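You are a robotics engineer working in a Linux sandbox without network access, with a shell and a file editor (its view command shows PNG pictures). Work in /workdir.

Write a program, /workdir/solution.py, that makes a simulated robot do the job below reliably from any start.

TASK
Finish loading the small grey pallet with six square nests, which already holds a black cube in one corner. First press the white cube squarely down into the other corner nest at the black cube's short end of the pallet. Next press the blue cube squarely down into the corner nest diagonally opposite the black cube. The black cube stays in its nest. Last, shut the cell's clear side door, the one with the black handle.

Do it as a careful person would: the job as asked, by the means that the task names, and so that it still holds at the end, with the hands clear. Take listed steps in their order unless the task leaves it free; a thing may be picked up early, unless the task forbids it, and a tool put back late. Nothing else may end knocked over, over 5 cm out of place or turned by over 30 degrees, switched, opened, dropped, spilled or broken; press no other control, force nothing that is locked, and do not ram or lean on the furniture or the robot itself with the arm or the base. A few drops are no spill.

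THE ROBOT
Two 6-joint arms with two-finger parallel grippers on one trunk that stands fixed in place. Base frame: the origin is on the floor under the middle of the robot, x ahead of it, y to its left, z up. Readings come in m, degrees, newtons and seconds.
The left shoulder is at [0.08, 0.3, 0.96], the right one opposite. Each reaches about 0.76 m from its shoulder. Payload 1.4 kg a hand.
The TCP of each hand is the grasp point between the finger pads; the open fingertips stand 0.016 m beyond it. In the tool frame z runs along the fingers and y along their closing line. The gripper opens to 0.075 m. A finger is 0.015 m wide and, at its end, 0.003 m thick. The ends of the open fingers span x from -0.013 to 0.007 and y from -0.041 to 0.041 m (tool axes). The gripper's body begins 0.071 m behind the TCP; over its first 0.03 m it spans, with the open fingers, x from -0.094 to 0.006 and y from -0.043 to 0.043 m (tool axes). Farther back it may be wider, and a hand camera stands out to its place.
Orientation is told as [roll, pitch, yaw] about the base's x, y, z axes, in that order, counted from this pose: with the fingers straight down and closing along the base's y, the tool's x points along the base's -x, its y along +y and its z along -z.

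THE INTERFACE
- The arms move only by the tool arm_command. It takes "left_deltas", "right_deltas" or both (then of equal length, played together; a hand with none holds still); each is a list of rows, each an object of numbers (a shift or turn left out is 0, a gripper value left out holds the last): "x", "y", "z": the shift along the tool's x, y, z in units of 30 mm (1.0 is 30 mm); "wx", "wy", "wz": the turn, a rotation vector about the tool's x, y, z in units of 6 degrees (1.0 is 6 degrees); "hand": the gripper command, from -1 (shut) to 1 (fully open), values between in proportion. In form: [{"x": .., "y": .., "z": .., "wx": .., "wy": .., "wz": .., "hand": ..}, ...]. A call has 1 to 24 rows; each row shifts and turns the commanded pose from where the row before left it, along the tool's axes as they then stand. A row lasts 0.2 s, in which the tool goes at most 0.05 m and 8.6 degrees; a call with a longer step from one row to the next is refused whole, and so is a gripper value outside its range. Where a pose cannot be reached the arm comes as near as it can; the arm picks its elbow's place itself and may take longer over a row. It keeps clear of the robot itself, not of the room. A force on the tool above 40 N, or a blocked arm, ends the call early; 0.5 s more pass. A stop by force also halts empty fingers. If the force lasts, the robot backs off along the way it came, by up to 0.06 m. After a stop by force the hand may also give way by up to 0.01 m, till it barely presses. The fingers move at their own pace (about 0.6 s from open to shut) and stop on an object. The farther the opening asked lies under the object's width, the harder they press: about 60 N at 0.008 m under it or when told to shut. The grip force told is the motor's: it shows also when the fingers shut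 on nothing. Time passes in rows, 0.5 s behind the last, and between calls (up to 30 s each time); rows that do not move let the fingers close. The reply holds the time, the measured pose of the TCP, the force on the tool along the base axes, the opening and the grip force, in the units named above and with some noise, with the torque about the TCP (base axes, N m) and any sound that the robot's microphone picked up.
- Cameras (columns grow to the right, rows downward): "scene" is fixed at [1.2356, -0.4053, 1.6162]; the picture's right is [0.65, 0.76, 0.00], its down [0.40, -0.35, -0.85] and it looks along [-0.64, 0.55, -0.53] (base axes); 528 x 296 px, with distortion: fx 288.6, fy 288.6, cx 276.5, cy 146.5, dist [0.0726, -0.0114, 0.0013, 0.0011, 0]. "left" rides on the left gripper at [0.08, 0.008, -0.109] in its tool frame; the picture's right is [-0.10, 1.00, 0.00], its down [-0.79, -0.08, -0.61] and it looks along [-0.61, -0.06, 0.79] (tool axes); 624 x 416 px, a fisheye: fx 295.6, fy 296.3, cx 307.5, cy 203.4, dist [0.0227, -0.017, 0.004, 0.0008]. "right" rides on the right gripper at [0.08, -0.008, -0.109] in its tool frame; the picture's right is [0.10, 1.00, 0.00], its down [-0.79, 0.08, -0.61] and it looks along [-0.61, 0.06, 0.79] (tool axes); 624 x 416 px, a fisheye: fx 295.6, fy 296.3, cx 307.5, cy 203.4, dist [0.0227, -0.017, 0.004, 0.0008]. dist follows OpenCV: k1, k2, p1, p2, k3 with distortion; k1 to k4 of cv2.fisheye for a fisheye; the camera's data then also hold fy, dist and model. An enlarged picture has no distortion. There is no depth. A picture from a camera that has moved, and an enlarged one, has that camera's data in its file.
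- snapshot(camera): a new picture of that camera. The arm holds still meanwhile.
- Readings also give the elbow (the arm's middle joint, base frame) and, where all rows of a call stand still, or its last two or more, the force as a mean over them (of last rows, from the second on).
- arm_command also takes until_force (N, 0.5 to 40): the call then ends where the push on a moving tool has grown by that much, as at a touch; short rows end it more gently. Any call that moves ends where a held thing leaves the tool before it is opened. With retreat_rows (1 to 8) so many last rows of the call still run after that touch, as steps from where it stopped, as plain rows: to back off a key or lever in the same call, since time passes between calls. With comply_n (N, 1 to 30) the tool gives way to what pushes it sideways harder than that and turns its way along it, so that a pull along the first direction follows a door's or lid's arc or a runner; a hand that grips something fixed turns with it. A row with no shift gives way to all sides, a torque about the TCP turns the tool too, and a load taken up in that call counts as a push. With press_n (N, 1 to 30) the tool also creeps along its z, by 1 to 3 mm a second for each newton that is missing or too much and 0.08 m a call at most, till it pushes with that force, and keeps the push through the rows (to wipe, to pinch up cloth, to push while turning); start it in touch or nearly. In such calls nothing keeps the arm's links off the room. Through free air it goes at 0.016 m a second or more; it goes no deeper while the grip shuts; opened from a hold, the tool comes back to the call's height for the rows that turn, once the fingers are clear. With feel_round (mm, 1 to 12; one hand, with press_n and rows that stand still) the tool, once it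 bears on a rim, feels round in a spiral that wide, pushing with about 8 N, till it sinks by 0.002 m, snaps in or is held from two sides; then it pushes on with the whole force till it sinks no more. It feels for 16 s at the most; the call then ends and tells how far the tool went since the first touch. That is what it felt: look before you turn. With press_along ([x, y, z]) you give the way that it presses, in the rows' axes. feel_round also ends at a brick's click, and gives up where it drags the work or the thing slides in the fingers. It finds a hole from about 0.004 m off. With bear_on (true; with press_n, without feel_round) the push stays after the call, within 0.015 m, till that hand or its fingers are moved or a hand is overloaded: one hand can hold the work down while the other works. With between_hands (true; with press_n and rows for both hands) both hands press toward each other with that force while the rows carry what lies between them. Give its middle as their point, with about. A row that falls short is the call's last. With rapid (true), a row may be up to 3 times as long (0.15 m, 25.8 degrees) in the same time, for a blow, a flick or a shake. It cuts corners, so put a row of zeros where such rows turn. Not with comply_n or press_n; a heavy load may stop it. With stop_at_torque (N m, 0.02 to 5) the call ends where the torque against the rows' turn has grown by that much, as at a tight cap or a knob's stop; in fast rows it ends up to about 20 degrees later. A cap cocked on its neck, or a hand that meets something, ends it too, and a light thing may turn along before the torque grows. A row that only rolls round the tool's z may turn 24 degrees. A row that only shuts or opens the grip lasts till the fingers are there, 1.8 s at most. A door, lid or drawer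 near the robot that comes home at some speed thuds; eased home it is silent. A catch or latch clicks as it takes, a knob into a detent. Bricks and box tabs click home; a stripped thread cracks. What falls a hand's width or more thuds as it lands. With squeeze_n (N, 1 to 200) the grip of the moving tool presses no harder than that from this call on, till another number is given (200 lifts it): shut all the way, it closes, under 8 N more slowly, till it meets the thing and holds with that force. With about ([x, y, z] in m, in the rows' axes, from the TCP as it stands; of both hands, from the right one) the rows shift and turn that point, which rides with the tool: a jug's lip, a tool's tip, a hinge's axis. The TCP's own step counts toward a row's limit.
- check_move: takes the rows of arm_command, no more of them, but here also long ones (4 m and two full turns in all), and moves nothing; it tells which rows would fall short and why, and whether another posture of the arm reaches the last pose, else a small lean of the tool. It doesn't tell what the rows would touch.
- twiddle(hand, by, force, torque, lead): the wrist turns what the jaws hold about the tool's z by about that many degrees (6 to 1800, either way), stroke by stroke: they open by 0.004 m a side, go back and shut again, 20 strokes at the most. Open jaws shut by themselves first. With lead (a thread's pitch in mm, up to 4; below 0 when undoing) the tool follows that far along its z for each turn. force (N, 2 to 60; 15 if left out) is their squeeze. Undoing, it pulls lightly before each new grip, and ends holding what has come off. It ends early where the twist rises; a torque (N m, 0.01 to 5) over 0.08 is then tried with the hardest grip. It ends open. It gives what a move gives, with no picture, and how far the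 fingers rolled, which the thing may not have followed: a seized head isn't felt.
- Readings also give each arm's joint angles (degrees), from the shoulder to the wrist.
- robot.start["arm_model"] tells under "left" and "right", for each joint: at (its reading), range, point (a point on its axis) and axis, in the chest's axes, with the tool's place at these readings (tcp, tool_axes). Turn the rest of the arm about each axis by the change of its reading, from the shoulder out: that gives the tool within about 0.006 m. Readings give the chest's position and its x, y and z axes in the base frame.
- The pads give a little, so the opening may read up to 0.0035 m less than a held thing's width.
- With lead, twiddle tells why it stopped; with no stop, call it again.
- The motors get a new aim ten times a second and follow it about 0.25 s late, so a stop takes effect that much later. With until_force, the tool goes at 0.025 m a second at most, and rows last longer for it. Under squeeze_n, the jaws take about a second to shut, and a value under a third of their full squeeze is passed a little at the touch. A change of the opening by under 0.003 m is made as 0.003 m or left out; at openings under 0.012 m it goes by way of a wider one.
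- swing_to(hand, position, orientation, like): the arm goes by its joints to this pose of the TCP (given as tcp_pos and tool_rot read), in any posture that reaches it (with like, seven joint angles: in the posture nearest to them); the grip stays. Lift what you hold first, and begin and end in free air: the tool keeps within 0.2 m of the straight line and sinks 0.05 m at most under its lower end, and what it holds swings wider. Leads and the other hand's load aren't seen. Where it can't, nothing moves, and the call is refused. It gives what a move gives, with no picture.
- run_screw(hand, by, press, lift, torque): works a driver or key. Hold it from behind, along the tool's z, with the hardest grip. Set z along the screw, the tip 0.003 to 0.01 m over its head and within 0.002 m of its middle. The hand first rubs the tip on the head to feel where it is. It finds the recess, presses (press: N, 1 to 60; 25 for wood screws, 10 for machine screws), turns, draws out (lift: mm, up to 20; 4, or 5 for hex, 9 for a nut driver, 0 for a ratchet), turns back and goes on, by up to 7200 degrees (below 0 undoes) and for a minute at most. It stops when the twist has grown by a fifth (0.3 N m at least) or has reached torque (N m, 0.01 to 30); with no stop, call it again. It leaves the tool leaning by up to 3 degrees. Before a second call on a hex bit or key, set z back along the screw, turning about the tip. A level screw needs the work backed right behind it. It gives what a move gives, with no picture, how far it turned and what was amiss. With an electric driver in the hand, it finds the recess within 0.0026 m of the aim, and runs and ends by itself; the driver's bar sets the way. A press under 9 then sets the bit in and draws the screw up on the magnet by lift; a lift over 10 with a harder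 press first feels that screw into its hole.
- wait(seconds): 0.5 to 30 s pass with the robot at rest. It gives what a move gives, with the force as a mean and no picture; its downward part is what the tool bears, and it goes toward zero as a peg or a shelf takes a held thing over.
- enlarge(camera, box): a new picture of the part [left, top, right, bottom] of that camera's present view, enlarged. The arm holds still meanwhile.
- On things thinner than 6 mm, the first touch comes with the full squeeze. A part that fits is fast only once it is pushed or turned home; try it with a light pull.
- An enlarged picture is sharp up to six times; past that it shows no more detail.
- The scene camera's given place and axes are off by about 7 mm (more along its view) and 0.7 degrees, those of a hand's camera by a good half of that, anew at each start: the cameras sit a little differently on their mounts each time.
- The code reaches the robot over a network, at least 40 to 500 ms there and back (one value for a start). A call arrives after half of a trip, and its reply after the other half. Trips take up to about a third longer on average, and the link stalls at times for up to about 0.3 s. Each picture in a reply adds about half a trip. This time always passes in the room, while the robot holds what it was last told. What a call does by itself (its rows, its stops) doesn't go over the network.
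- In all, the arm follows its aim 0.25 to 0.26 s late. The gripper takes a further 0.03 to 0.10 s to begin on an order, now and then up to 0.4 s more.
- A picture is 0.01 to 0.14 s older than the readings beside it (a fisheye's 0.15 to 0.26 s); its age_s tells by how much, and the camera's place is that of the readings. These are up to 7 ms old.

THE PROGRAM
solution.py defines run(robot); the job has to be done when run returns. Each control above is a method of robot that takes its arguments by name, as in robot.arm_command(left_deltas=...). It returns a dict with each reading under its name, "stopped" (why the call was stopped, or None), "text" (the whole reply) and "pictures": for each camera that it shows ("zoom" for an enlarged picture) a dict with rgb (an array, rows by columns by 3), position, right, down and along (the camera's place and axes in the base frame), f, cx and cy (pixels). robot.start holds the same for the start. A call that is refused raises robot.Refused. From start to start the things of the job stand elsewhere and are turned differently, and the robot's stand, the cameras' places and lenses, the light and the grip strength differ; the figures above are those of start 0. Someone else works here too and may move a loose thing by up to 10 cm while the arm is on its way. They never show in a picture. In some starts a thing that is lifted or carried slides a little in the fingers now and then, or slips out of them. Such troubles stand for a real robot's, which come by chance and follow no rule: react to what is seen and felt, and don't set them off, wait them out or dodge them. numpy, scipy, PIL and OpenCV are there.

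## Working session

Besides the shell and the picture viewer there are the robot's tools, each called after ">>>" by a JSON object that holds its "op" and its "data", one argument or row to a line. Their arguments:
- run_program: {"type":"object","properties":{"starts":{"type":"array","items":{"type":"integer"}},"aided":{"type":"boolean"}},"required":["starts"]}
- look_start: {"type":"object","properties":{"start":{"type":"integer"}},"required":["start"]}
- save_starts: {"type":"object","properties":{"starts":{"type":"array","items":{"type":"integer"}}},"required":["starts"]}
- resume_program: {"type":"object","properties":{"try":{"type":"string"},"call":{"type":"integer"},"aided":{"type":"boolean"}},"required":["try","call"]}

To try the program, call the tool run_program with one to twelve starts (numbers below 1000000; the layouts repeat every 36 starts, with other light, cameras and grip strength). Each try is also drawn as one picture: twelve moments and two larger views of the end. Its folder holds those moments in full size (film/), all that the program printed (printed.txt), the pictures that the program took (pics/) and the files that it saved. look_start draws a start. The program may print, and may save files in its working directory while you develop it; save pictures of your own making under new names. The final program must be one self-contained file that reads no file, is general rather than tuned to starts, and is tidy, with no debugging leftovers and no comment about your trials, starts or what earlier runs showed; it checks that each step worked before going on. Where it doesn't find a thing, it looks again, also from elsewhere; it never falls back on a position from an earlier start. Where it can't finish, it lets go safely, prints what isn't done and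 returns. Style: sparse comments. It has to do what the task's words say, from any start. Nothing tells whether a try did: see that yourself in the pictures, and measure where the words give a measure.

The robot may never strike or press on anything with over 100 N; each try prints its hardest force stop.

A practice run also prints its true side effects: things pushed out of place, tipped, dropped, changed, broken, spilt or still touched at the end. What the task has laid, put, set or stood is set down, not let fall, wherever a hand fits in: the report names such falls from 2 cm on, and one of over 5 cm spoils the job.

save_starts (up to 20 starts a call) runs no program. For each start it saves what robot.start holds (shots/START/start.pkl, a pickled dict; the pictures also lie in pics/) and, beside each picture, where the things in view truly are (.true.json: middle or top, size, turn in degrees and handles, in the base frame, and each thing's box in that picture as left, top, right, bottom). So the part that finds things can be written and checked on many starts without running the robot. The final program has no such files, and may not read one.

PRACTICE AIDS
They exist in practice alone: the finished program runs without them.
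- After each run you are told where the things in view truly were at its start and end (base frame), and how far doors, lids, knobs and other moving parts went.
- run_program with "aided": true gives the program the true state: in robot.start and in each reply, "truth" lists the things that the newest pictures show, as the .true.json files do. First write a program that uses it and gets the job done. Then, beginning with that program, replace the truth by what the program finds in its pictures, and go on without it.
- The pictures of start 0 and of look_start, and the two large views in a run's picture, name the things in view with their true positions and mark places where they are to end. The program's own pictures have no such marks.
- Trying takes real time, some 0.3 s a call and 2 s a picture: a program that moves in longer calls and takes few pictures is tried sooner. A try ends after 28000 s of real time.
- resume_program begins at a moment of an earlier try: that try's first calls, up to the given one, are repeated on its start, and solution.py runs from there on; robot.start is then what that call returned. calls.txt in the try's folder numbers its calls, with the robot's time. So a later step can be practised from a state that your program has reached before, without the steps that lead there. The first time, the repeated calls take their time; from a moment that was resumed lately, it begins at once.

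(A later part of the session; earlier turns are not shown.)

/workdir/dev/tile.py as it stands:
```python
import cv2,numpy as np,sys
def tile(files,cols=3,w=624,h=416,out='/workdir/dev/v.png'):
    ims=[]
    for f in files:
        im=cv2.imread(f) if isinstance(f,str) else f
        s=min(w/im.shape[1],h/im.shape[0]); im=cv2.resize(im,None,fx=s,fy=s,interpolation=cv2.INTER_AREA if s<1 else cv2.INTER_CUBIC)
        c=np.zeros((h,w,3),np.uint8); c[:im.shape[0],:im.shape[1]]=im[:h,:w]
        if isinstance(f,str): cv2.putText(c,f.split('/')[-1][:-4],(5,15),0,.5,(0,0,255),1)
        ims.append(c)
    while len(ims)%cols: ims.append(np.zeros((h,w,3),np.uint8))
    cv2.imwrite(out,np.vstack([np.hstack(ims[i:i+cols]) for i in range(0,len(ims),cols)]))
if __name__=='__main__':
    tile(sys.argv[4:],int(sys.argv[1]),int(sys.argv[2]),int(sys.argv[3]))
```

>>> {"op": "run_program", "data": {
  "starts": [220,221,222,227,228,230,231,233,237,239,240,243]
}}

```text
start 220: the program ran to its end; ended at 173 s after 92 calls; force stops 0; side effects: none; picture: runs/029_start220/film.png
truly, at the start (base frame, m): cube middle [0.553, -0.027, 0.892], turned -67.0 degrees; pallet front left nest top [0.604, -0.086, 0.885], turned -45.0 degrees; cube middle [0.697, -0.271, 0.892], turned -174.0 degrees; pallet front right nest top [0.663, -0.146, 0.885], turned -45.0 degrees; clear guard door middle [0.797, 0.41, 1.258], turned to 12.0 degrees (shut 0.0, open 95.0); cube pallet middle [0.648, -0.101, 0.886], turned -45.0 degrees; cube middle [0.634, -0.057, 0.897], turned -45.0 degrees; pen drawer middle [0.698, -0.177, 0.64], slid to 0.0 (shut 0.0, open 0.4)
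truly, at the end (base frame, m): cube middle [0.604, -0.086, 0.897], turned -45.0 degrees; pallet front left nest top [0.605, -0.086, 0.885], turned -45.0 degrees; cube middle [0.664, -0.144, 0.897], turned -135.0 degrees; pallet front right nest top [0.664, -0.145, 0.885], turned -45.0 degrees; clear guard door middle [0.848, 0.347, 1.258], turned to -0.0 degrees (shut 0.0, open 95.0)
truly, parts that move: clear guard door turns from 0 (shut) to 95 (open) degrees: 12 at the start, -0 to 12 on the way, -0 at the end; pen drawer slides from 0 (shut) to 400 (open) mm: 0 at the start, 0 to 0 on the way, 0 at the end; wavy front clamp lever turns from 0 (shut) to 90 (open) degrees: -0 at the start, -0 to -0 on the way, -0 at the end; wavy rear clamp lever turns from 0 (shut) to 90 (open) degrees: -0 at the start, -0 to -0 on the way, -0 at the end; spiral front clamp lever turns from 0 (shut) to 90 (open) degrees: -0 at the start, -0 to -0 on the way, -0 at the end
Done.

start 221: the program ran to its end; ended at 205 s after 96 calls; force stops 0; side effects: none; picture: runs/029_start221/film.png
truly, at the start (base frame, m): cube middle [0.57, -0.023, 0.892], turned 69.0 degrees; pallet front left nest top [0.594, -0.115, 0.885], turned -45.0 degrees; cube middle [0.695, -0.245, 0.892], turned -5.0 degrees; pallet front right nest top [0.653, -0.174, 0.885], turned -45.0 degrees; clear guard door middle [0.833, 0.375, 1.258], turned to 12.0 degrees (shut 0.0, open 95.0); cube pallet middle [0.639, -0.129, 0.886], turned -45.0 degrees; cube middle [0.624, -0.085, 0.897], turned -45.0 degrees; pen drawer middle [0.733, -0.212, 0.64], slid to 0.0 (shut 0.0, open 0.4)
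truly, at the end (base frame, m): cube middle [0.594, -0.115, 0.897], turned 46.0 degrees; pallet front left nest top [0.594, -0.115, 0.885], turned -45.0 degrees; cube middle [0.655, -0.174, 0.897], turned 45.0 degrees; pallet front right nest top [0.653, -0.174, 0.885], turned -45.0 degrees; clear guard door middle [0.883, 0.312, 1.258], turned to -0.0 degrees (shut 0.0, open 95.0); cube pallet middle [0.638, -0.129, 0.886], turned -45.0 degrees
truly, parts that move: clear guard door turns from 0 (shut) to 95 (open) degrees: 12 at the start, -0 to 12 on the way, -0 at the end; pen drawer slides from 0 (shut) to 400 (open) mm: 0 at the start, 0 to 0 on the way, 0 at the end; wavy front clamp lever turns from 0 (shut) to 90 (open) degrees: -0 at the start, -0 to -0 on the way, -0 at the end; wavy rear clamp lever turns from 0 (shut) to 90 (open) degrees: -0 at the start, -0 to -0 on the way, -0 at the end; spiral front clamp lever turns from 0 (shut) to 90 (open) degrees: -0 at the start, -0 to -0 on the way, -0 at the end; spiral rear clamp lever turns from 0 (shut) to 90 (open) degrees: -0 at the start, -0 to -0 on the way, -0 at the end; cube drawer slides from 0 (shut) to 400 (open) mm: 0 at the start, 0 to 0 on the way, 0 at the end
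Done.

start 222: the program ran to its end; ended at 190 s after 104 calls; force stops 0; side effects: none; picture: runs/029_start222/film.png
truly, at the start (base frame, m): cube middle [0.503, -0.019, 0.892], turned 62.0 degrees; pallet front left nest top [0.56, -0.081, 0.885], turned -45.0 degrees; cube middle [0.707, -0.281, 0.892], turned -68.0 degrees; pallet front right nest top [0.619, -0.14, 0.885], turned -45.0 degrees; clear guard door middle [0.797, 0.41, 1.258], turned to 12.0 degrees (shut 0.0, open 95.0); cube pallet middle [0.605, -0.095, 0.886], turned -45.0 degrees; cube middle [0.59, -0.051, 0.897], turned -45.0 degrees; pen drawer middle [0.698, -0.177, 0.64], slid to 0.0 (shut 0.0, open 0.4); sticky notes middle [0.735, -0.24, 0.614], turned -40.0 degrees
truly, at the end (base frame, m): cube middle [0.56, -0.082, 0.897], turned 45.0 degrees; pallet front left nest top [0.56, -0.081, 0.885], turned -44.0 degrees; cube middle [0.621, -0.14, 0.897], turned -44.0 degrees; pallet front right nest top [0.62, -0.14, 0.885], turned -44.0 degrees; clear guard door middle [0.848, 0.347, 1.258], turned to -0.0 degrees (shut 0.0, open 95.0); cube pallet middle [0.605, -0.095, 0.886], turned -44.0 degrees; cube middle [0.59, -0.051, 0.897], turned -45.0 degrees
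truly, parts that move: clear guard door turns from 0 (shut) to 95 (open) degrees: 12 at the start, -0 to 12 on the way, -0 at the end; pen drawer slides from 0 (shut) to 400 (open) mm: 0 at the start, 0 to 0 on the way, 0 at the end; wavy front clamp lever turns from 0 (shut) to 90 (open) degrees: -0 at the start, -0 to -0 on the way, -0 at the end; wavy rear clamp lever turns from 0 (shut) to 90 (open) degrees: -0 at the start, -0 to -0 on the way, -0 at the end; spiral front clamp lever turns from 0 (shut) to 90 (open) degrees: -0 at the start, -0 to -0 on the way, -0 at the end; cube drawer slides from 0 (shut) to 400 (open) mm: 0 at the start, 0 to 0 on the way, 0 at the end; main switch turns from 0 (shut) to 90 (open) degrees: 90 at the start, 90 to 90 on the way, 90 at the end; spiral rear clamp lever turns from 0 (shut) to 90 (open) degrees: -0 at the start, -0 to -0 on the way, -0 at the end
Done.

start 227: the program ran to its end; ended at 555 s after 320 calls; force stops 1, the hardest at 40 N; side effects: none; picture: runs/029_start227/film.png
truly, at the start (base frame, m): cube middle [0.556, 0.04, 0.892], turned -96.0 degrees; pallet front left nest top [0.605, -0.086, 0.885], turned -45.0 degrees; cube middle [0.719, -0.261, 0.892], turned -35.0 degrees; pallet front right nest top [0.664, -0.145, 0.885], turned -45.0 degrees; clear guard door middle [0.797, 0.41, 1.258], turned to 12.0 degrees (shut 0.0, open 95.0); cube pallet middle [0.649, -0.1, 0.886], turned -45.0 degrees; cube middle [0.634, -0.056, 0.897], turned -45.0 degrees; pen middle [0.569, -0.074, 0.615], turned -49.0 degrees; pen drawer middle [0.698, -0.177, 0.64], slid to 0.0 (shut 0.0, open 0.4); sticky notes middle [0.735, -0.24, 0.614], turned -40.0 degrees
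truly, at the end (base frame, m): cube middle [0.612, -0.079, 0.897], turned -43.0 degrees; pallet front left nest top [0.611, -0.079, 0.885], turned -44.0 degrees; cube middle [0.673, -0.138, 0.897], turned 46.0 degrees; pallet front right nest top [0.672, -0.138, 0.885], turned -44.0 degrees; clear guard door middle [0.848, 0.347, 1.258], turned to -0.0 degrees (shut 0.0, open 95.0)
truly, parts that move: clear guard door turns from 0 (shut) to 95 (open) degrees: 12 at the start, -0 to 12 on the way, -0 at the end; pen drawer slides from 0 (shut) to 400 (open) mm: 0 at the start, 0 to 0 on the way, 0 at the end; wavy front clamp lever turns from 0 (shut) to 90 (open) degrees: -0 at the start, -0 to -0 on the way, -0 at the end; wavy rear clamp lever turns from 0 (shut) to 90 (open) degrees: -0 at the start, -0 to -0 on the way, -0 at the end; spiral front clamp lever turns from 0 (shut) to 90 (open) degrees: -0 at the start, -0 to -0 on the way, -0 at the end; spiral rear clamp lever turns from 0 (shut) to 90 (open) degrees: -0 at the start, -0 to -0 on the way, -0 at the end; cube drawer slides from 0 (shut) to 400 (open) mm: 0 at the start, 0 to 0 on the way, 0 at the end
Setback: the hand does not get to the white cube
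Setback: the right arm was stopped: stopped in row 4 (right hand): the force on the tool passed its limit at 40 N (the readings are from after the stop); the commanded pose is now the measured one
Setback: the white cube does not go into its nest
Done.

start 228: the program ran to its end; ended at 190 s after 89 calls; force stops 0; side effects: none; picture: runs/029_start228/film.png
truly, at the start (base frame, m): cube middle [0.561, 0.011, 0.892], turned 144.0 degrees; pallet front left nest top [0.607, -0.083, 0.885], turned -45.0 degrees; cube middle [0.732, -0.265, 0.892], turned 25.0 degrees; pallet front right nest top [0.667, -0.142, 0.885], turned -45.0 degrees; clear guard door middle [0.797, 0.41, 1.258], turned to 12.0 degrees (shut 0.0, open 95.0); cube pallet middle [0.652, -0.098, 0.886], turned -45.0 degrees; cube middle [0.637, -0.053, 0.897], turned -45.0 degrees; pen middle [0.569, -0.074, 0.615], turned -49.0 degrees; pen drawer middle [0.698, -0.177, 0.64], slid to 0.0 (shut 0.0, open 0.4)
truly, at the end (base frame, m): cube middle [0.61, -0.082, 0.897], turned 135.0 degrees; pallet front left nest top [0.608, -0.082, 0.885], turned -45.0 degrees; cube middle [0.669, -0.141, 0.897], turned 44.0 degrees; pallet front right nest top [0.668, -0.142, 0.885], turned -45.0 degrees; clear guard door middle [0.848, 0.347, 1.258], turned to -0.0 degrees (shut 0.0, open 95.0)
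truly, parts that move: clear guard door turns from 0 (shut) to 95 (open) degrees: 12 at the start, -0 to 12 on the way, -0 at the end; pen drawer slides from 0 (shut) to 400 (open) mm: 0 at the start, 0 to 0 on the way, 0 at the end; wavy front clamp lever turns from 0 (shut) to 90 (open) degrees: -0 at the start, -0 to -0 on the way, -0 at the end; wavy rear clamp lever turns from 0 (shut) to 90 (open) degrees: -0 at the start, -0 to -0 on the way, -0 at the end; spiral front clamp lever turns from 0 (shut) to 90 (open) degrees: -0 at the start, -0 to -0 on the way, -0 at the end; spiral rear clamp lever turns from 0 (shut) to 90 (open) degrees: -0 at the start, -0 to -0 on the way, -0 at the end
Done.

start 230: the program ran to its end; ended at 188 s after 101 calls; force stops 0; side effects: none; picture: runs/029_start230/film.png
truly, at the start (base frame, m): cube middle [0.578, 0.027, 0.892], turned -160.0 degrees; pallet front left nest top [0.592, -0.042, 0.885], turned -45.0 degrees; cube middle [0.729, -0.21, 0.892], turned 138.0 degrees; pallet front right nest top [0.651, -0.101, 0.885], turned -45.0 degrees; clear guard door middle [0.833, 0.446, 1.258], turned to 12.0 degrees (shut 0.0, open 95.0); cube pallet middle [0.636, -0.057, 0.886], turned -45.0 degrees; cube middle [0.622, -0.012, 0.897], turned -45.0 degrees; pen middle [0.605, -0.039, 0.615], turned -49.0 degrees; pen drawer middle [0.733, -0.141, 0.64], slid to 0.0 (shut 0.0, open 0.4)
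truly, at the end (base frame, m): cube middle [0.594, -0.042, 0.897], turned -135.0 degrees; pallet front left nest top [0.593, -0.041, 0.885], turned -45.0 degrees; cube middle [0.654, -0.1, 0.897], turned 135.0 degrees; pallet front right nest top [0.653, -0.1, 0.885], turned -45.0 degrees; clear guard door middle [0.883, 0.383, 1.258], turned to -0.0 degrees (shut 0.0, open 95.0)
truly, parts that move: clear guard door turns from 0 (shut) to 95 (open) degrees: 12 at the start, -0 to 12 on the way, -0 at the end; pen drawer slides from 0 (shut) to 400 (open) mm: 0 at the start, 0 to 0 on the way, 0 at the end; wavy front clamp lever turns from 0 (shut) to 90 (open) degrees: -0 at the start, -0 to -0 on the way, -0 at the end; wavy rear clamp lever turns from 0 (shut) to 90 (open) degrees: -0 at the start, -0 to -0 on the way, -0 at the end; spiral front clamp lever turns from 0 (shut) to 90 (open) degrees: -0 at the start, -0 to -0 on the way, -0 at the end; spiral rear clamp lever turns from 0 (shut) to 90 (open) degrees: -0 at the start, -0 to -0 on the way, -0 at the end; cube drawer slides from 0 (shut) to 400 (open) mm: 0 at the start, 0 to 0 on the way, 0 at the end
Done.

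start 231: the program ran to its end; ended at 158 s after 84 calls; force stops 0; side effects: none; picture: runs/029_start231/film.png
truly, at the start (base frame, m): cube middle [0.522, -0.025, 0.892], turned -87.0 degrees; pallet front left nest top [0.557, -0.078, 0.885], turned -45.0 degrees; cube middle [0.67, -0.23, 0.892], turned -115.0 degrees; pallet front right nest top [0.617, -0.137, 0.885], turned -45.0 degrees; clear guard door middle [0.797, 0.41, 1.258], turned to 12.0 degrees (shut 0.0, open 95.0); cube pallet middle [0.602, -0.093, 0.886], turned -45.0 degrees; cube middle [0.587, -0.048, 0.897], turned -45.0 degrees; pen middle [0.569, -0.074, 0.615], turned -49.0 degrees; pen drawer middle [0.698, -0.177, 0.64], slid to 0.0 (shut 0.0, open 0.4); sticky notes middle [0.735, -0.24, 0.614], turned -40.0 degrees
truly, at the end (base frame, m): cube middle [0.557, -0.079, 0.897], turned -45.0 degrees; pallet front left nest top [0.557, -0.078, 0.885], turned -45.0 degrees; cube middle [0.618, -0.137, 0.897], turned -45.0 degrees; pallet front right nest top [0.617, -0.137, 0.885], turned -45.0 degrees; clear guard door middle [0.848, 0.347, 1.258], turned to -0.0 degrees (shut 0.0, open 95.0); cube pallet middle [0.602, -0.093, 0.886], turned -45.0 degrees; cube middle [0.587, -0.048, 0.897], turned -45.0 degrees
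truly, parts that move: clear guard door turns from 0 (shut) to 95 (open) degrees: 12 at the start, -0 to 12 on the way, -0 at the end; pen drawer slides from 0 (shut) to 400 (open) mm: 0 at the start, 0 to 0 on the way, 0 at the end; wavy front clamp lever turns from 0 (shut) to 90 (open) degrees: -0 at the start, -0 to -0 on the way, -0 at the end; wavy rear clamp lever turns from 0 (shut) to 90 (open) degrees: -0 at the start, -0 to -0 on the way, -0 at the end; spiral front clamp lever turns from 0 (shut) to 90 (open) degrees: -0 at the start, -0 to -0 on the way, -0 at the end; cube drawer slides from 0 (shut) to 400 (open) mm: 0 at the start, 0 to 0 on the way, 0 at the end; spiral rear clamp lever turns from 0 (shut) to 90 (open) degrees: -0 at the start, -0 to -0 on the way, -0 at the end
Done.

start 233: the program ran to its end; ended at 420 s after 305 calls; force stops 0; side effects: none; picture: runs/029_start233/film.png
truly, at the start (base frame, m): cube middle [0.538, -0.204, 0.892], turned 117.0 degrees; pallet front left nest top [0.611, -0.291, 0.885], turned -45.0 degrees; cube middle [0.697, -0.445, 0.892], turned -50.0 degrees; pallet front right nest top [0.67, -0.351, 0.885], turned -45.0 degrees; clear guard door middle [0.797, 0.198, 1.258], turned to 12.0 degrees (shut 0.0, open 95.0); cube middle [0.641, -0.262, 0.897], turned -45.0 degrees; cube pallet middle [0.655, -0.306, 0.886], turned -45.0 degrees
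truly, at the end (base frame, m): cube middle [0.611, -0.292, 0.897], turned 135.0 degrees; pallet front left nest top [0.611, -0.292, 0.885], turned -45.0 degrees; cube middle [0.672, -0.351, 0.897], turned -45.0 degrees; pallet front right nest top [0.67, -0.351, 0.885], turned -45.0 degrees; clear guard door middle [0.797, 0.198, 1.258], turned to 12.0 degrees (shut 0.0, open 95.0); cube middle [0.641, -0.262, 0.897], turned -45.0 degrees; cube pallet middle [0.656, -0.306, 0.886], turned -45.0 degrees
truly, parts that move: clear guard door turns from 0 (shut) to 95 (open) degrees: 12 at the start, 12 to 12 on the way, 12 at the end; wavy front clamp lever turns from 0 (shut) to 90 (open) degrees: -0 at the start, -0 to -0 on the way, -0 at the end; wavy rear clamp lever turns from 0 (shut) to 90 (open) degrees: -0 at the start, -0 to -0 on the way, -0 at the end; spiral front clamp lever turns from 0 (shut) to 90 (open) degrees: -0 at the start, -0 to -0 on the way, -0 at the end; spiral rear clamp lever turns from 0 (shut) to 90 (open) degrees: -0 at the start, -0 to -0 on the way, -0 at the end; pen drawer slides from 0 (shut) to 400 (open) mm: 0 at the start, 0 to 0 on the way, 0 at the end; cube drawer slides from 0 (shut) to 400 (open) mm: 0 at the start, 0 to 0 on the way, 0 at the end
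Setback: the pallet is not seen from above the nest
Setback: the pallet is not seen from above the nest
Setback: the pallet is not seen from above the nest
Setback: the pallet is not seen from above the nest
Setback: the pallet is not seen from above the nest
Setback: the pallet is not seen from above the nest
Setback: the pallet is not seen from above the nest
Setback: the pallet is not seen from above the nest
Not done: the blue cube is not seen in its nest; the door is not shut

start 237: the program ran to its end; ended at 181 s after 105 calls; force stops 0; side effects: none; picture: runs/029_start237/film.png
truly, at the start (base frame, m): cube middle [0.52, 0.002, 0.892], turned -85.0 degrees; pallet front left nest top [0.566, -0.086, 0.885], turned -45.0 degrees; cube middle [0.687, -0.209, 0.892], turned -66.0 degrees; pallet front right nest top [0.625, -0.146, 0.885], turned -45.0 degrees; clear guard door middle [0.797, 0.41, 1.258], turned to 12.0 degrees (shut 0.0, open 95.0); cube pallet middle [0.61, -0.101, 0.886], turned -45.0 degrees; cube middle [0.595, -0.057, 0.897], turned -45.0 degrees; pen middle [0.569, -0.074, 0.615], turned -49.0 degrees; pen drawer middle [0.698, -0.177, 0.64], slid to 0.0 (shut 0.0, open 0.4); sticky notes middle [0.735, -0.24, 0.614], turned -40.0 degrees
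truly, at the end (base frame, m): cube middle [0.567, -0.085, 0.897], turned -45.0 degrees; pallet front left nest top [0.566, -0.086, 0.885], turned -45.0 degrees; cube middle [0.627, -0.145, 0.897], turned -45.0 degrees; pallet front right nest top [0.626, -0.145, 0.885], turned -45.0 degrees; clear guard door middle [0.848, 0.347, 1.258], turned to -0.0 degrees (shut 0.0, open 95.0); cube pallet middle [0.611, -0.101, 0.886], turned -45.0 degrees; cube middle [0.596, -0.056, 0.897], turned -45.0 degrees
truly, parts that move: clear guard door turns from 0 (shut) to 95 (open) degrees: 12 at the start, -0 to 12 on the way, -0 at the end; pen drawer slides from 0 (shut) to 400 (open) mm: 0 at the start, 0 to 0 on the way, 0 at the end; wavy front clamp lever turns from 0 (shut) to 90 (open) degrees: -0 at the start, -0 to -0 on the way, -0 at the end; spiral front clamp lever turns from 0 (shut) to 90 (open) degrees: -0 at the start, -0 to -0 on the way, -0 at the end; wavy rear clamp lever turns from 0 (shut) to 90 (open) degrees: -0 at the start, -0 to -0 on the way, -0 at the end; cube drawer slides from 0 (shut) to 400 (open) mm: 0 at the start, 0 to 0 on the way, 0 at the end; spiral rear clamp lever turns from 0 (shut) to 90 (open) degrees: -0 at the start, -0 to -0 on the way, -0 at the end
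Done.

start 239: the program ran to its end; ended at 202 s after 105 calls; force stops 0; side effects: none; picture: runs/029_start239/film.png
truly, at the start (base frame, m): cube middle [0.535, 0.065, 0.892], turned -38.0 degrees; pallet front left nest top [0.561, -0.011, 0.885], turned -45.0 degrees; cube middle [0.716, -0.192, 0.892], turned -144.0 degrees; pallet front right nest top [0.62, -0.07, 0.885], turned -45.0 degrees; clear guard door middle [0.797, 0.481, 1.258], turned to 12.0 degrees (shut 0.0, open 95.0); cube pallet middle [0.605, -0.025, 0.886], turned -45.0 degrees; cube middle [0.59, 0.019, 0.897], turned -45.0 degrees; pen middle [0.569, -0.003, 0.615], turned -49.0 degrees; pen drawer middle [0.698, -0.106, 0.64], slid to 0.0 (shut 0.0, open 0.4)
truly, at the end (base frame, m): cube middle [0.563, -0.01, 0.897], turned -45.0 degrees; pallet front left nest top [0.562, -0.01, 0.885], turned -45.0 degrees; cube middle [0.622, -0.07, 0.897], turned -135.0 degrees; pallet front right nest top [0.621, -0.07, 0.885], turned -45.0 degrees; clear guard door middle [0.848, 0.418, 1.258], turned to -0.0 degrees (shut 0.0, open 95.0)
truly, parts that move: clear guard door turns from 0 (shut) to 95 (open) degrees: 12 at the start, -0 to 12 on the way, -0 at the end; pen drawer slides from 0 (shut) to 400 (open) mm: 0 at the start, 0 to 0 on the way, 0 at the end; wavy front clamp lever turns from 0 (shut) to 90 (open) degrees: -0 at the start, -0 to -0 on the way, -0 at the end; wavy rear clamp lever turns from 0 (shut) to 90 (open) degrees: -0 at the start, -0 to -0 on the way, -0 at the end; spiral front clamp lever turns from 0 (shut) to 90 (open) degrees: -0 at the start, -0 to -0 on the way, -0 at the end; spiral rear clamp lever turns from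 0 (shut) to 90 (open) degrees: -0 at the start, -0 to -0 on the way, -0 at the end; cube drawer slides from 0 (shut) to 400 (open) mm: 0 at the start, 0 to 0 on the way, 0 at the end
Done.

start 240: the program ran to its end; ended at 190 s after 104 calls; force stops 0; side effects: none; picture: runs/029_start240/film.png
truly, at the start (base frame, m): cube middle [0.549, 0.087, 0.892], turned -78.0 degrees; pallet front left nest top [0.601, -0.018, 0.885], turned -45.0 degrees; cube middle [0.705, -0.146, 0.892], turned 78.0 degrees; pallet front right nest top [0.66, -0.078, 0.885], turned -45.0 degrees; clear guard door middle [0.797, 0.481, 1.258], turned to 12.0 degrees (shut 0.0, open 95.0); cube pallet middle [0.646, -0.033, 0.886], turned -45.0 degrees; cube middle [0.631, 0.011, 0.897], turned -45.0 degrees; pen middle [0.616, -0.05, 0.615], turned -46.0 degrees; pen middle [0.569, -0.003, 0.615], turned -49.0 degrees; pen drawer middle [0.698, -0.106, 0.64], slid to 0.0 (shut 0.0, open 0.4)
truly, at the end (base frame, m): cube middle [0.603, -0.017, 0.897], turned -44.0 degrees; pallet front left nest top [0.602, -0.018, 0.885], turned -45.0 degrees; cube middle [0.662, -0.077, 0.897], turned 135.0 degrees; pallet front right nest top [0.662, -0.077, 0.885], turned -45.0 degrees; clear guard door middle [0.848, 0.418, 1.258], turned to -0.0 degrees (shut 0.0, open 95.0)
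truly, parts that move: clear guard door turns from 0 (shut) to 95 (open) degrees: 12 at the start, -0 to 12 on the way, -0 at the end; pen drawer slides from 0 (shut) to 400 (open) mm: 0 at the start, 0 to 0 on the way, 0 at the end; wavy front clamp lever turns from 0 (shut) to 90 (open) degrees: -0 at the start, -0 to -0 on the way, -0 at the end; wavy rear clamp lever turns from 0 (shut) to 90 (open) degrees: -0 at the start, -0 to -0 on the way, -0 at the end; spiral front clamp lever turns from 0 (shut) to 90 (open) degrees: -0 at the start, -0 to -0 on the way, -0 at the end; spiral rear clamp lever turns from 0 (shut) to 90 (open) degrees: -0 at the start, -0 to -0 on the way, -0 at the end
Done.

start 243: the program ran to its end; ended at 200 s after 109 calls; force stops 0; side effects: none; picture: runs/029_start243/film.png
truly, at the start (base frame, m): cube middle [0.595, -0.019, 0.892], turned 3.0 degrees; pallet front left nest top [0.651, -0.11, 0.885], turned -45.0 degrees; cube middle [0.73, -0.29, 0.892], turned 27.0 degrees; pallet front right nest top [0.711, -0.169, 0.885], turned -45.0 degrees; clear guard door middle [0.833, 0.375, 1.258], turned to 12.0 degrees (shut 0.0, open 95.0); cube pallet middle [0.696, -0.124, 0.886], turned -45.0 degrees; cube middle [0.681, -0.08, 0.897], turned -45.0 degrees; pen drawer middle [0.733, -0.212, 0.64], slid to 0.0 (shut 0.0, open 0.4)
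truly, at the end (base frame, m): cube middle [0.639, -0.099, 0.897], turned 25.0 degrees; pallet front left nest top [0.639, -0.1, 0.885], turned -63.0 degrees; cube middle [0.679, -0.174, 0.897], turned 27.0 degrees; pallet front right nest top [0.678, -0.174, 0.885], turned -63.0 degrees; clear guard door middle [0.883, 0.312, 1.258], turned to -0.0 degrees (shut 0.0, open 95.0)
truly, parts that move: clear guard door turns from 0 (shut) to 95 (open) degrees: 12 at the start, -0 to 12 on the way, -0 at the end; pen drawer slides from 0 (shut) to 400 (open) mm: 0 at the start, 0 to 0 on the way, 0 at the end; wavy front clamp lever turns from 0 (shut) to 90 (open) degrees: -0 at the start, -0 to -0 on the way, -0 at the end; wavy rear clamp lever turns from 0 (shut) to 90 (open) degrees: -0 at the start, -0 to -0 on the way, -0 at the end; spiral front clamp lever turns from 0 (shut) to 90 (open) degrees: -0 at the start, -0 to -0 on the way, -0 at the end; spiral rear clamp lever turns from 0 (shut) to 90 (open) degrees: -0 at the start, -0 to -0 on the way, -0 at the end; cube drawer slides from 0 (shut) to 400 (open) mm: 0 at the start, 0 to 0 on the way, 0 at the end
Done.
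```

```bash
cd /workdir && python3 dev/s.py 029 | cut -c1-330
```

```text
029_start220 locks 25 [0.75, 0.75, 0.8, 0.81] 
  white2.0directright,4.0,41,7,0,46 1/16 1/0 e80.0 w23.9 | 1.4/26 2.6/10 0.1/10 0.8/2 e66.0 S[0.8,-0.1,0.5]
  blue1.8directright,3.8,51,7,0,46 4/17 2/19 3/-1 e70.0 w23.9 | 4.1/28 0.9/10 1.7/11 1.3/11 b 0.9/11 b 1.4/2 e64.0 S[0.4,-0.5,0.2] door(1.0,11.83)<click> push0.0/6.5 door(1.0,0.402)
029_start221 locks 22 [0.63, 0.76, 0.83, 0.84] 
  white2.0directright,3.9,48,7,0,46 1/16 1/1 e62.0 w24.1 | 0.3/25 1.1/11 0.7/12 2.7/7 0.8/11 0.7/2 e78.0 S[0.4,-0.5,0.4]
  blue1.8directright,3.7,53,7,0,46 4/15 1/18 2/0 e63.0 w24.1 | 2.7/24 2.4/12 0.9/9 0.7/4 e64.0 S[-0.7,-1.,0.,] door(1.0,12.15)<click> push-1.0/10.1 door(1.0,0.122)
029_start222 locks 31 [0.57, 0.59, 0.81, 0.82] 
  white2.0directright,4.0,41,7,0,46 1/15 2/0 e82.0 w24.1 | b 4.4/25 2.0/10 0.8/11 1.2/7 4.9/7 2.7/11 b 1.7/11 1.4/7 b 2.6/12 b 2.4/13 0.2/5 0.3/1 e78.0 S[0.,0.7,0.6]
  blue2.0directright,3.5,55,7,0,46 3/18 1/18 2/-2 e57.0 w24.1 | 3.0/26 1.7/10 0.5/13 0.2/1 e81.0 S[-0.6,-0.4,-0.2] door(1.0,11.61)<click> push-0.5/6.7 door(1.0,0.229)
029_start227 locks 117 [0.43, 0.43, 0.56, 0.56] 
  white2.0directright,3.7,48,7,12,50
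  !!the hand does not get to the white cube 
  white1.9directright,3.6,55,7,0,46 2/31 10/26 2/28 9/23 0/25 3/12
  !!the right arm was stopped: stopped in row 4 (right hand): the force on the tool pa 
  white1.9directright,3.6,55,7,0,46 4/25 2/24 7/21 7/-2 8/11 6/17 5/20 4/24 follow(0.39,-0.2,-1.7,-0.1,-0.31) 6/1 12/5 6/21 2/26 follow(0.46,0.9,2.6,0.8,-0.15) 3/-6 e61.0 w23.9 | 5.3/26 1.1/7 0.9/7 2.5/7 1.3/9 0.6/11 1.2/7 2.6/6 3.2/7 1.5/12 0.5/7 1.5/7 1.3/12 0.7/7 1.4/7 1.6/13 0.7/7 1.5/7 2.5/11 1.2/7 0.7/7 1.5/7 3.5/9 2.4/12 
  !!the white cube does not go into its nest 
  white1.9directright,3.9,48,7,0,46 4/18 0/16 1/0 e88.0 w24.2 | 2.1/25 1.1/8 0.8/13 2.3/7 1.3/12 1.8/1 e64.0 S[-0.4,-0.8,0.8]
  blue0.9rakeright,2.0,61 3/20 1/18 1/0 e69.0 raked(0.,0.,0.,1.57)
  blue0.9directright,2.6,53,7,0,46 5/15 1/18 1/-1 e60.0 w23.9 | 6.2/29 1.4/7 1.6/15 0.5/9 1.1/1 e46.0 S[-1.1,-2.2,0.2] door(1.0,13.76)<click', 'stops so far: 1,> push-0.5/10.2 door(1.0,0.796)
029_start228 locks 23 [0.78, 0.79, 0.8, 0.81] 
  white2.0directright,4.0,41,7,0,46 2/12 1/4 2/-1 e62.0 w24.1 | 2.7/25 1.7/10 0.2/11 0.3/3 e61.0 S[-0.4,-0.6,0.6]
  blue1.7directright,2.8,55,7,-12,50 4/20 2/13 3/-0 e52.0 w24.1 | b 3.5/23 0.9/12 1.0/12 0.5/10 0.3/2 e65.0 S[-0.5,-0.4,-0.5] door(1.0,12.61)<click> push-0.5/9.9 door(1.0,0.638)
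029_start230 locks 23 [0.58, 0.69, 0.7, 0.73] 
  white2.0directright,3.9,48,7,0,46 2/15 2/0 e63.0 w23.9 | 1.5/24 1.1/10 1.6/11 0.7/11 0.9/3 e82.0 S[-0.6,-0.,0.,]
  blue1.6rakeright,2.8,61 4/19 1/19 1/0 e64.0 raked(0.,0.,0.,-0.3)
  blue1.7directright,3.7,53,7,0,46 1/14 1/2 e64.0 w24.1 | 1.7/25 0.8/9 0.4/5 0.9/1 e58.0 S[-0.3,-1.8,-0.1] door(1.0,12.42)<click> push-0.5/10.0 door(1.0,0.443)
029_start231 locks 19 [0.8, 0.81, 0.83, 0.85] 
  white2.0directright,4.0,41,7,0,46 1/16 1/-1 e76.0 w24.0 | 2.3/28 0.6/12 0.5/3 e75.0 S[-0.2,0.9,0.2]
  blue2.0directright,3.7,53,7,0,46 4/15 2/20 3/-1 e60.0 w24.0 | 3.7/26 2.3/12 1.6/10 0.2/10 1.0/3 e78.0 S[-0.5,-0.9,0.1] door(1.0,12.90)<click> push0.0/11.1 door(1.0,0.452)
029_start233 locks 65 [0.24, 0.38, 0.38, 0.41] 
  white2.0directright,4.0,45,7,0,46 2/15 2/-0 e103.0 w24.0 | 3.2/28 3.2/13 1.8/10 1.7/9 0.3/12 0.2/3 e65.0 S[0.2,0.1,0.5]
  blue1.4rakeright,2.6,56 4/19 2/19 2/0 e68.0 raked(0.,0.,0.,2.02)
  blue1.6directright,3.4,53,7,0,46 2/16 0/-2 e65.0 w24.0 | 1.0/29
  !!the pallet is not seen from above the nest 
  blue1.4directright,3.2,53,7,0,46 1/16 1/1 e77.0 w24.0 | 0.8/30
  !!the pallet is not seen from above the nest 
  blue1.4directright,3.2,53,7,0,46 0/18 1/-0 e77.0 w24.0 |
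  !!the pallet is not seen from above the nest 
  blue1.5directright,3.5,57,7,0,46 2/15 follow(0.40,0.2,-0.1,-0.3,0.169) 0/1 e83.0 w24.0 | follow(0.37,1.1,0.2,-0.3,0.193)
  !!the pallet is not seen from above the nest 
  blue1.5directright,3.5,57,7,0,46 1/16 follow(0.36,0.9,-0.1,0.2,0.252) 0/0 e82.0 w24.0 |
  !!the pallet is not seen from above the nest 
  blue1.5directright,3.5,57,7,0,46 2/17 follow(0.45,0.8,-0.1,-0.1,0.106) 1/2 follow(0.41,0.9,1.1,-0.4,0.123) 1/-1 e82.0 w24.0 | follow(0.22,-0.6,0.1,0.3,0.218)
  !!the pallet is not seen from above the nest 
  blue1.5directright,3.5,57,7,0,46 0/15 1/3 follow(0.38,-0.3,-1.2,0.2,0.154) 1/-0 e82.0 w24.0 | follow(0.39,-0.4,-1.2,-0.1,0.186)
  !!the pallet is not seen from above the nest 
  blue1.5directright,3.5,57,7,0,46 3/17 3/18 1/18 follow(0.32,0.6,0.6,-0.,-0.09) 1/-1 e81.0 w24.0 | follow(0.38,-1.1,-0.5,0.3,-0.13)
  !!the pallet is not seen from above the nest 
029_start237 locks 30 [0.79, 0.8, 0.8, 0.81] 
  white2.0directright,4.0,41,7,0,46 1/15 1/-1 e71.0 w24.0 | b 2.0/26 1.7/12 b 2.0/14 1.2/12 1.1/12 0.5/10 2.4/7 1.2/12 1.0/9 b 1.2/4 e73.0 S[0.9,-0.5,0.8]
  blue1.9directright,3.7,53,7,0,46 3/16 1/17 0/-0 e61.0 w24.0 | b 3.0/29 b 1.0/14 b 1.5/11 b 0.7/12 b 1.2/2 e74.0 S[-1.1,-0.4,0.6] door(1.0,12.20)<click> push-0.5/10.1 door(1.0,0.233)
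029_start239 locks 25 [0.61, 0.82, 0.83, 0.84] 
  white2.0directright,4.0,45,7,0,46 1/11 2/4 2/0 e62.0 w24.1 | b 2.6/26 0.6/14 0.7/2 e70.0 S[-0.6,-1.3,0.4]
  blue1.9rakeright,3.1,56 4/16 2/18 2/1 e63.0 raked(0.,0.,0.,-2.9)
  blue1.9directright,3.9,48,7,0,46 1/16 1/2 e65.0 w24.1 | 3.1/26 1.6/12 1.0/10 1.2/12 1.3/7 0.6/15 0.1/0 e60.0 S[-0.9,-0.9,0.5] door(1.0,12.45)<click> push-0.5/9.7 door(1.0,0.360)
029_start240 locks 25 [0.65, 0.7, 0.74, 0.81] 
  white1.8directright,3.6,55,7,0,46 1/14 1/1 e59.0 w24.1 | 3.9/25 0.9/12 1.2/10 0.5/11 0.7/2 e71.0 S[0.,-1.6,0.2]
  blue0.9rakeright,1.9,61 4/19 2/18 2/0 e67.0 raked(0.,0.,0.,2.37)
  blue1.0directright,2.7,53,7,0,46 4/15 2/18 3/-1 e65.0 w24.1 | 1.8/26 2.6/7 1.3/12 0.8/10 0.9/4 e47.0 S[-0.1,-0.6,0.1] door(1.0,12.02)<click> push-0.5/6.4 door(1.0,0.303)
029_start243 locks 26 [0.57, 0.64, 0.68, 0.69] 
  white1.7directright,3.7,53,7,0,46 1/16 1/2 e71.0 w24.1 | b 1.9/27 0.9/10 0.8/13 0.4/0 DRAW follow(0.83,4.3,-1.1,0.8,1.877) 1.4/1 e75.0 S[1.,0.,0.4]
  blue1.7rakeright,3.1,61 4/14 1/22 0/0 e67.0 raked(0.,0.,0.,-1.7)
  blue1.8directright,3.8,51,7,0,46 1/17 2/1 e62.0 w24.1 | 0.9/27 1.7/10 1.1/10 1.1/11 0.7/10 0.7/4 e59.0 S[0.1,-1.3,0.3] door(1.0,11.87)<click> push-1.0/8.6 door(0.0,0.523) door(1.0,0.315)
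```

```bash
cd /workdir && grep -n "TROUBLE" runs/029_start233/notes.txt | head -3; n=$(grep -n "TROUBLE" runs/029_start233/notes.txt | head -1 | cut -d: -f1); sed -n "$((n-40)),$((n+5))p" runs/029_start233/notes.txt | cut -c1-200; cat dev/ov.py
```

```text
157:TROUBLE the pallet is not seen from above the nest
224:TROUBLE the pallet is not seen from above the nest
277:TROUBLE the pallet is not seen from above the nest
take miss [-0.3  1.5 18.6] room 22.0 [ 0.1 -0.   0.3] trim [ 0.05  0.16 -0.08 -0.09 -0.4  -0.09] e 66.0
  [49] snapshot right
  fit blue 0.67 [ 0.5 -0.2  0.2] [-0.   0.   0.2]
take miss [0.4 2.  0.2] room 22.0 [ 0.1 -0.1  0.2] trim [ 0.05  0.16 -0.08 -0.09 -0.4  -0.09] e 68.0
  [53] snapshot right
  fit blue 0.90 [-2.2  0.1 -1. ] [-0.1 -0.   2. ]
raked [0. 0. 0.] 2.0284
== plan blue 1.6 direct ('right', 3.4, 53, (7, 0, 46))
route 2.0 (0.048, 0.03, 0)
  [56] snapshot right
  lock 0.97 d [-2.5 -0.1 -0.6] [-0.  -0.3  0. ] spread 2.5 0.4
  fit blue 0.98 [-1.2  1.1 -0.2] [-0.   0.   0.3]
take miss [-19.4  18.   44. ] room 10.2 [ 0.3 -0.5 -0.1] trim [ 0.05  0.16 -0.08 -0.09 -0.4  -0.09] e 67.0
  [58] snapshot right
  lock 0.99 d [-0.1 -0.3 -0.6] [ 0.1  0.  -0. ] spread 2.6 0.4
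  fit blue 1.00 [-0.3  0.3  0. ] [ 0.   0.1 -0.7]
  [59] enlarge right
  fit blue 0.98 [-0.1  0.5  0.4] [-0.   0.   0.3]
take miss [ 1.2 -1.3 15.9] room 10.2 [ 0.1 -0.1  0.5] trim [ 0.11  0.    0.04  0.12 -0.51  0.04] e 62.0
  [61] snapshot right
  lock 0.96 d [-0.1  0.7 -0.1] [ 0. -0.  0.] spread 2.4 0.4
  fit blue 1.00 [ 0.2 -0.8  0. ] [ 0.  -0.   0.1]
take miss [-0.1 -0.4 -2.4] room 10.2 [0.1 0.2 0.4] trim [ 0.11  0.    0.04  0.12 -0.51  0.04] e 65.0
width 24.0
  [63] snapshot right
  lock 0.91 d [-0.2 -0.3 -0.1] [-0.  0.  0.] spread 2.2 0.4
  bores 1.00 [0.1 0.  0.2]
  [64] enlarge right
  fit blue 0.97 [-0.2  0.7  0.6] [-0.  0. -0.]
route 7.3 (0.048, 0, 0)
  [66] snapshot right
  lock 0.89 d [-0.4 -0.7  0.1] [-0.  -0.2  0.2] spread 3.1 0.5
  bores 1.00 [-0.1 -0.2 -0.2]
  [67] enlarge right
  fit blue 0.97 [-0.2  0.1 -0. ] [-0. -0. -0.]
miss [ 0.5 -1.  29.1] 1.0 grip [-4.6 -0.3  9.8] F [-7.5 -0.4 -1.3] trim [ 0.11  0.    0.04  0.12 -0.51  0.04] drift [0. 0. 0.] e 48.0
  [69] snapshot right
  bores 1.00 [-0.1 -0.1 -0.2]
  [70] snapshot right
  bores 0.94 [-0.1 -0.1 -0.2]
TROUBLE the pallet is not seen from above the nest
  [72] snapshot right
  [73] snapshot scene
  [74] enlarge scene
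search pallet [0.16 0.18 0.19 0.2  0.18 0.14 0.18 0.12] [694.8  16.2 880.2] 45.1263
  [75] enlarge scene
"""ov.py RUN kind [cols w h] picture numbers: overlays"""
exec(open('/workdir/dev/common.py').read())
run,kind=sys.argv[1:3]; cols,w,h=map(int,sys.argv[3:6]); ns=list(map(int,sys.argv[6:])); R=recs(run); ims=[]
if not ns:
    for n in sorted({r['n'] for r in R}):
        rr=[r for r in R if r['n']==n]; print(n,picfile(run,n).split('/')[-1],' '.join('%s%s:%s'%(r['f'][:6],r['cube'][0][:2] if r['cube'] else '',round(r['r'],2) if isinstance(r['r'],float) else r['r']) for r in rr[:4]))
for n in ns:
    rr=[r for r in R if r['n']==n and (kind!='cube' or r['f']=='fit_cube')]
    r=max(rr,key=lambda r:r['r']) if kind=='cube' else rr[-1]; v,W=restore(run,r)
    if kind=='cube': C=W.cubes[r['cube'][0]]; S=max(1,int(400/(v.scale(C.pose.p)*.05))); im=draw(v,[C],S,W.known(),crop=v.scale(C.pose.p)*.012)
    else: im=draw(v,W.known(),2,crop=30 if kind=='crop' else None)
    im=np.ascontiguousarray(im); cv2.putText(im,str(n),(5,25),0,.8,(0,0,255),2); ims.append(im)
if ims: tile(ims,cols,w,h)
```

```bash
cd /workdir && cat dev/common.py; python3 dev/ov.py 029_start233 full 2 620 420 | head -70
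```

```text
import sys,json,glob,pickle,time,os
sys.path.insert(0,'/workdir/dev')
from tile import tile
for _f in sorted(glob.glob('/workdir/src/[a-w]_*.py')): exec(compile(open(_f).read(),_f,'exec'))
np.set_printoptions(precision=4,suppress=True,linewidth=200)
def loadpic(path):
    path=path[:-4] if path.endswith('.png') else path
    c={k:(np.array(v) if isinstance(v,list) else v) for k,v in json.load(open(path+'.json')).items()}; c['rgb']=cv2.imread(path+'.png')[:,:,::-1].copy(); return c
def layout(s):
    s%=36; th={}
    for c in ('scene','right','left'):
        for t in json.load(open(f'/workdir/shots/{s}/pics/000_{c}.true.json'))['things']:
            th.setdefault((t['name'],tuple(t.get('centre',t.get('top')))),t)
    T=list(th.values())
    door=[t for t in T if 'door' in t['name']][0]; pal=[t for t in T if t['name']=='cube pallet'][0]
    cubes=sorted([t for t in T if t['name']=='cube' and t['centre'][2]<.894],key=lambda t:-t['centre'][1])
    L=dict(pal=flat(pal['centre'][:2]+[.88],pal['yaw']),white=flat(cubes[0]['centre'][:2]+[.8925],cubes[0]['yaw']),blue=flat(cubes[1]['centre'][:2]+[.8925],cubes[1]['yaw']),cell=flat(door['pivot'],-45)@Pose([0,-.77,0]))
    return L
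def draw(view,things,S=1,others=(),crop=None):
    im=np.clip(view.rgb[:,:,::-1]*(200/view.level),0,255).astype(np.uint8)
    im[view.hidden>0]=im[view.hidden>0]*.7+np.array([60,0,60])
    im=cv2.resize(im,None,fx=S,fy=S,interpolation=cv2.INTER_CUBIC); allp=[]
    for t in things:
        e=seen_edges(view,t,list(things)+list(others))
        if not len(e.point): continue
        uv,n,sg=e.in_picture(view); sc=view.scale(things[0].pose.p); close=np.clip(0.0003*sc,.8,2)
        off,st=find_edges(view,uv,n,sg,2*close,np.clip(.0012*sc,1.5,6)); allp.append(uv)
        for u,o,s in zip(uv,off,st):
            cv2.circle(im,tuple(np.round(((u+.5)*S-.5)*16).astype(int)),20,(0,200,0) if s>0 and abs(o)<close else (0,0,255),-1,cv2.LINE_AA,4)
    if crop is not None and allp:
        a=np.vstack(allp); lo=np.maximum((a.min(0)-crop)*S,0).astype(int); hi=((a.max(0)+crop)*S).astype(int); im=im[lo[1]:hi[1],lo[0]:hi[0]]
    return im
exec(open('/workdir/dev/hooks.py').read())
class Fake:
    Refused=Exception
    def __init__(s,start): s.start=pickle.load(open(f'/workdir/shots/{start%36}/start.pkl','rb'))
def recs(run): return pickle.load(open(f'/workdir/runs/{run}/rec.pkl','rb'))
def picfile(run,n): return sorted(f for f in glob.glob(f'/workdir/runs/{run}/pics/*.png') if '/000_' not in f)[n-1]
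def restore(run,r,when='after'):
    v=View(loadpic(picfile(run,r['n']))); v.pose=Pose(*r['vp' if when=='after' else 'vp0']); H=v.pose@Pose(*r['hand'][:2]); Fingers(H,r['hand'][2]).mask(v); v.H=H; v.width=r['hand'][2]
    W=World(None); S={k:(None if p is None else Pose(*p)) for k,p in r[when].items()}
    W.pallet.pose,W.cell.pose=S['pallet'],S['cell']
    for k in W.cubes: W.cubes[k].pose=S[k]
    if S['door']: W.door=Door(W.cell,0); W.door.pose=S['door']
    W.seated,W.corners=set(r['seated']),r['corners']; return v,W
3 007_right.png lock:True find_b:None find_c:None fit_cuwh:0.85
4 011_right.png lock:True fit_cuwh:0.88
5 014_right.png lock:True fit_cuwh:0.63
6 015_zoom.png fit_cuwh:0.79
7 017_right.png lock:True fit_cuwh:0.9
8 019_right.png lock:True
9 020_zoom.png fit_cuwh:0.79 fit_cuwh:0.9 fit_cuwh:1.0 fit_cuwh:0.0
10 023_right.png lock:True
11 024_zoom.png fit_cuwh:0.74 fit_cuwh:0.92 fit_cuwh:0.71 fit_cuwh:0.79
12 026_right.png lock:True
13 029_right.png lock:True
14 031_right.png lock:True
15 034_right.png lock:True
16 036_right.png lock:True
17 045_right.png lock:True fit_cuwh:0.81
18 046_zoom.png fit_cuwh:0.85
19 052_right.png lock:None fit_cubl:0.98
20 055_right.png lock:None fit_cubl:0.77
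21 056_zoom.png fit_cubl:0.9
22 058_right.png lock:None fit_cubl:0.77
23 061_right.png lock:None fit_cubl:0.67
24 066_right.png lock:None fit_cubl:0.9
25 070_right.png lock:True fit_cubl:0.98
26 073_right.png lock:True fit_cubl:1.0
27 074_zoom.png fit_cubl:0.98
28 076_right.png lock:True fit_cubl:1.0
29 078_right.png lock:True
30 079_zoom.png fit_cubl:0.97
31 082_right.png lock:True
32 083_zoom.png fit_cubl:0.97
33 085_right.png lock:None
34 086_right.png lock:None
35 089_right.png lock:None
42 097_right.png lock:True
43 107_right.png lock:True find_c:None fit_cuwh:0.74 fit_cubl:0.0
44 111_right.png lock:True fit_cubl:1.0
45 113_right.png lock:True fit_cubl:1.0
46 114_zoom.png fit_cubl:1.0
47 116_right.png lock:True fit_cubl:1.0
48 119_right.png lock:True
49 120_zoom.png fit_cubl:1.0
50 122_right.png lock:True
51 123_zoom.png fit_cubl:1.0
52 125_right.png lock:None
53 126_right.png lock:None
54 129_right.png lock:True
55 131_right.png lock:True
56 140_right.png lock:True find_c:None fit_cuwh:0.79 fit_cubl:0.0
57 144_right.png lock:True fit_cubl:1.0
58 146_right.png lock:True fit_cubl:1.0
59 147_zoom.png fit_cubl:1.0
60 150_right.png lock:True fit_cubl:1.0
61 152_right.png lock:True
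62 153_zoom.png fit_cubl:0.97
63 155_right.png lock:None
64 156_zoom.png fit_cubl:0.97
65 157_right.png lock:None
66 158_right.png lock:None
73 166_right.png lock:True
74 175_right.png lock:True find_c:None fit_cuwh:0.79 fit_cubl:0.0
75 179_right.png lock:True fit_cubl:1.0
76 181_right.png lock:True fit_cubl:0.88
77 182_zoom.png fit_cubl:0.98
78 184_right.png lock:False fit_cubl:1.0
79 186_right.png lock:False
80 188_zoom.png fit_cubl:1.0
81 190_right.png lock:None
82 191_zoom.png fit_cubl:1.0
83 192_right.png lock:None
84 193_right.png lock:None
```

```bash
cd /workdir && python3 dev/ov.py 029_start233 full 2 760 520 31 33 78 79
```

```text
(no output)
```

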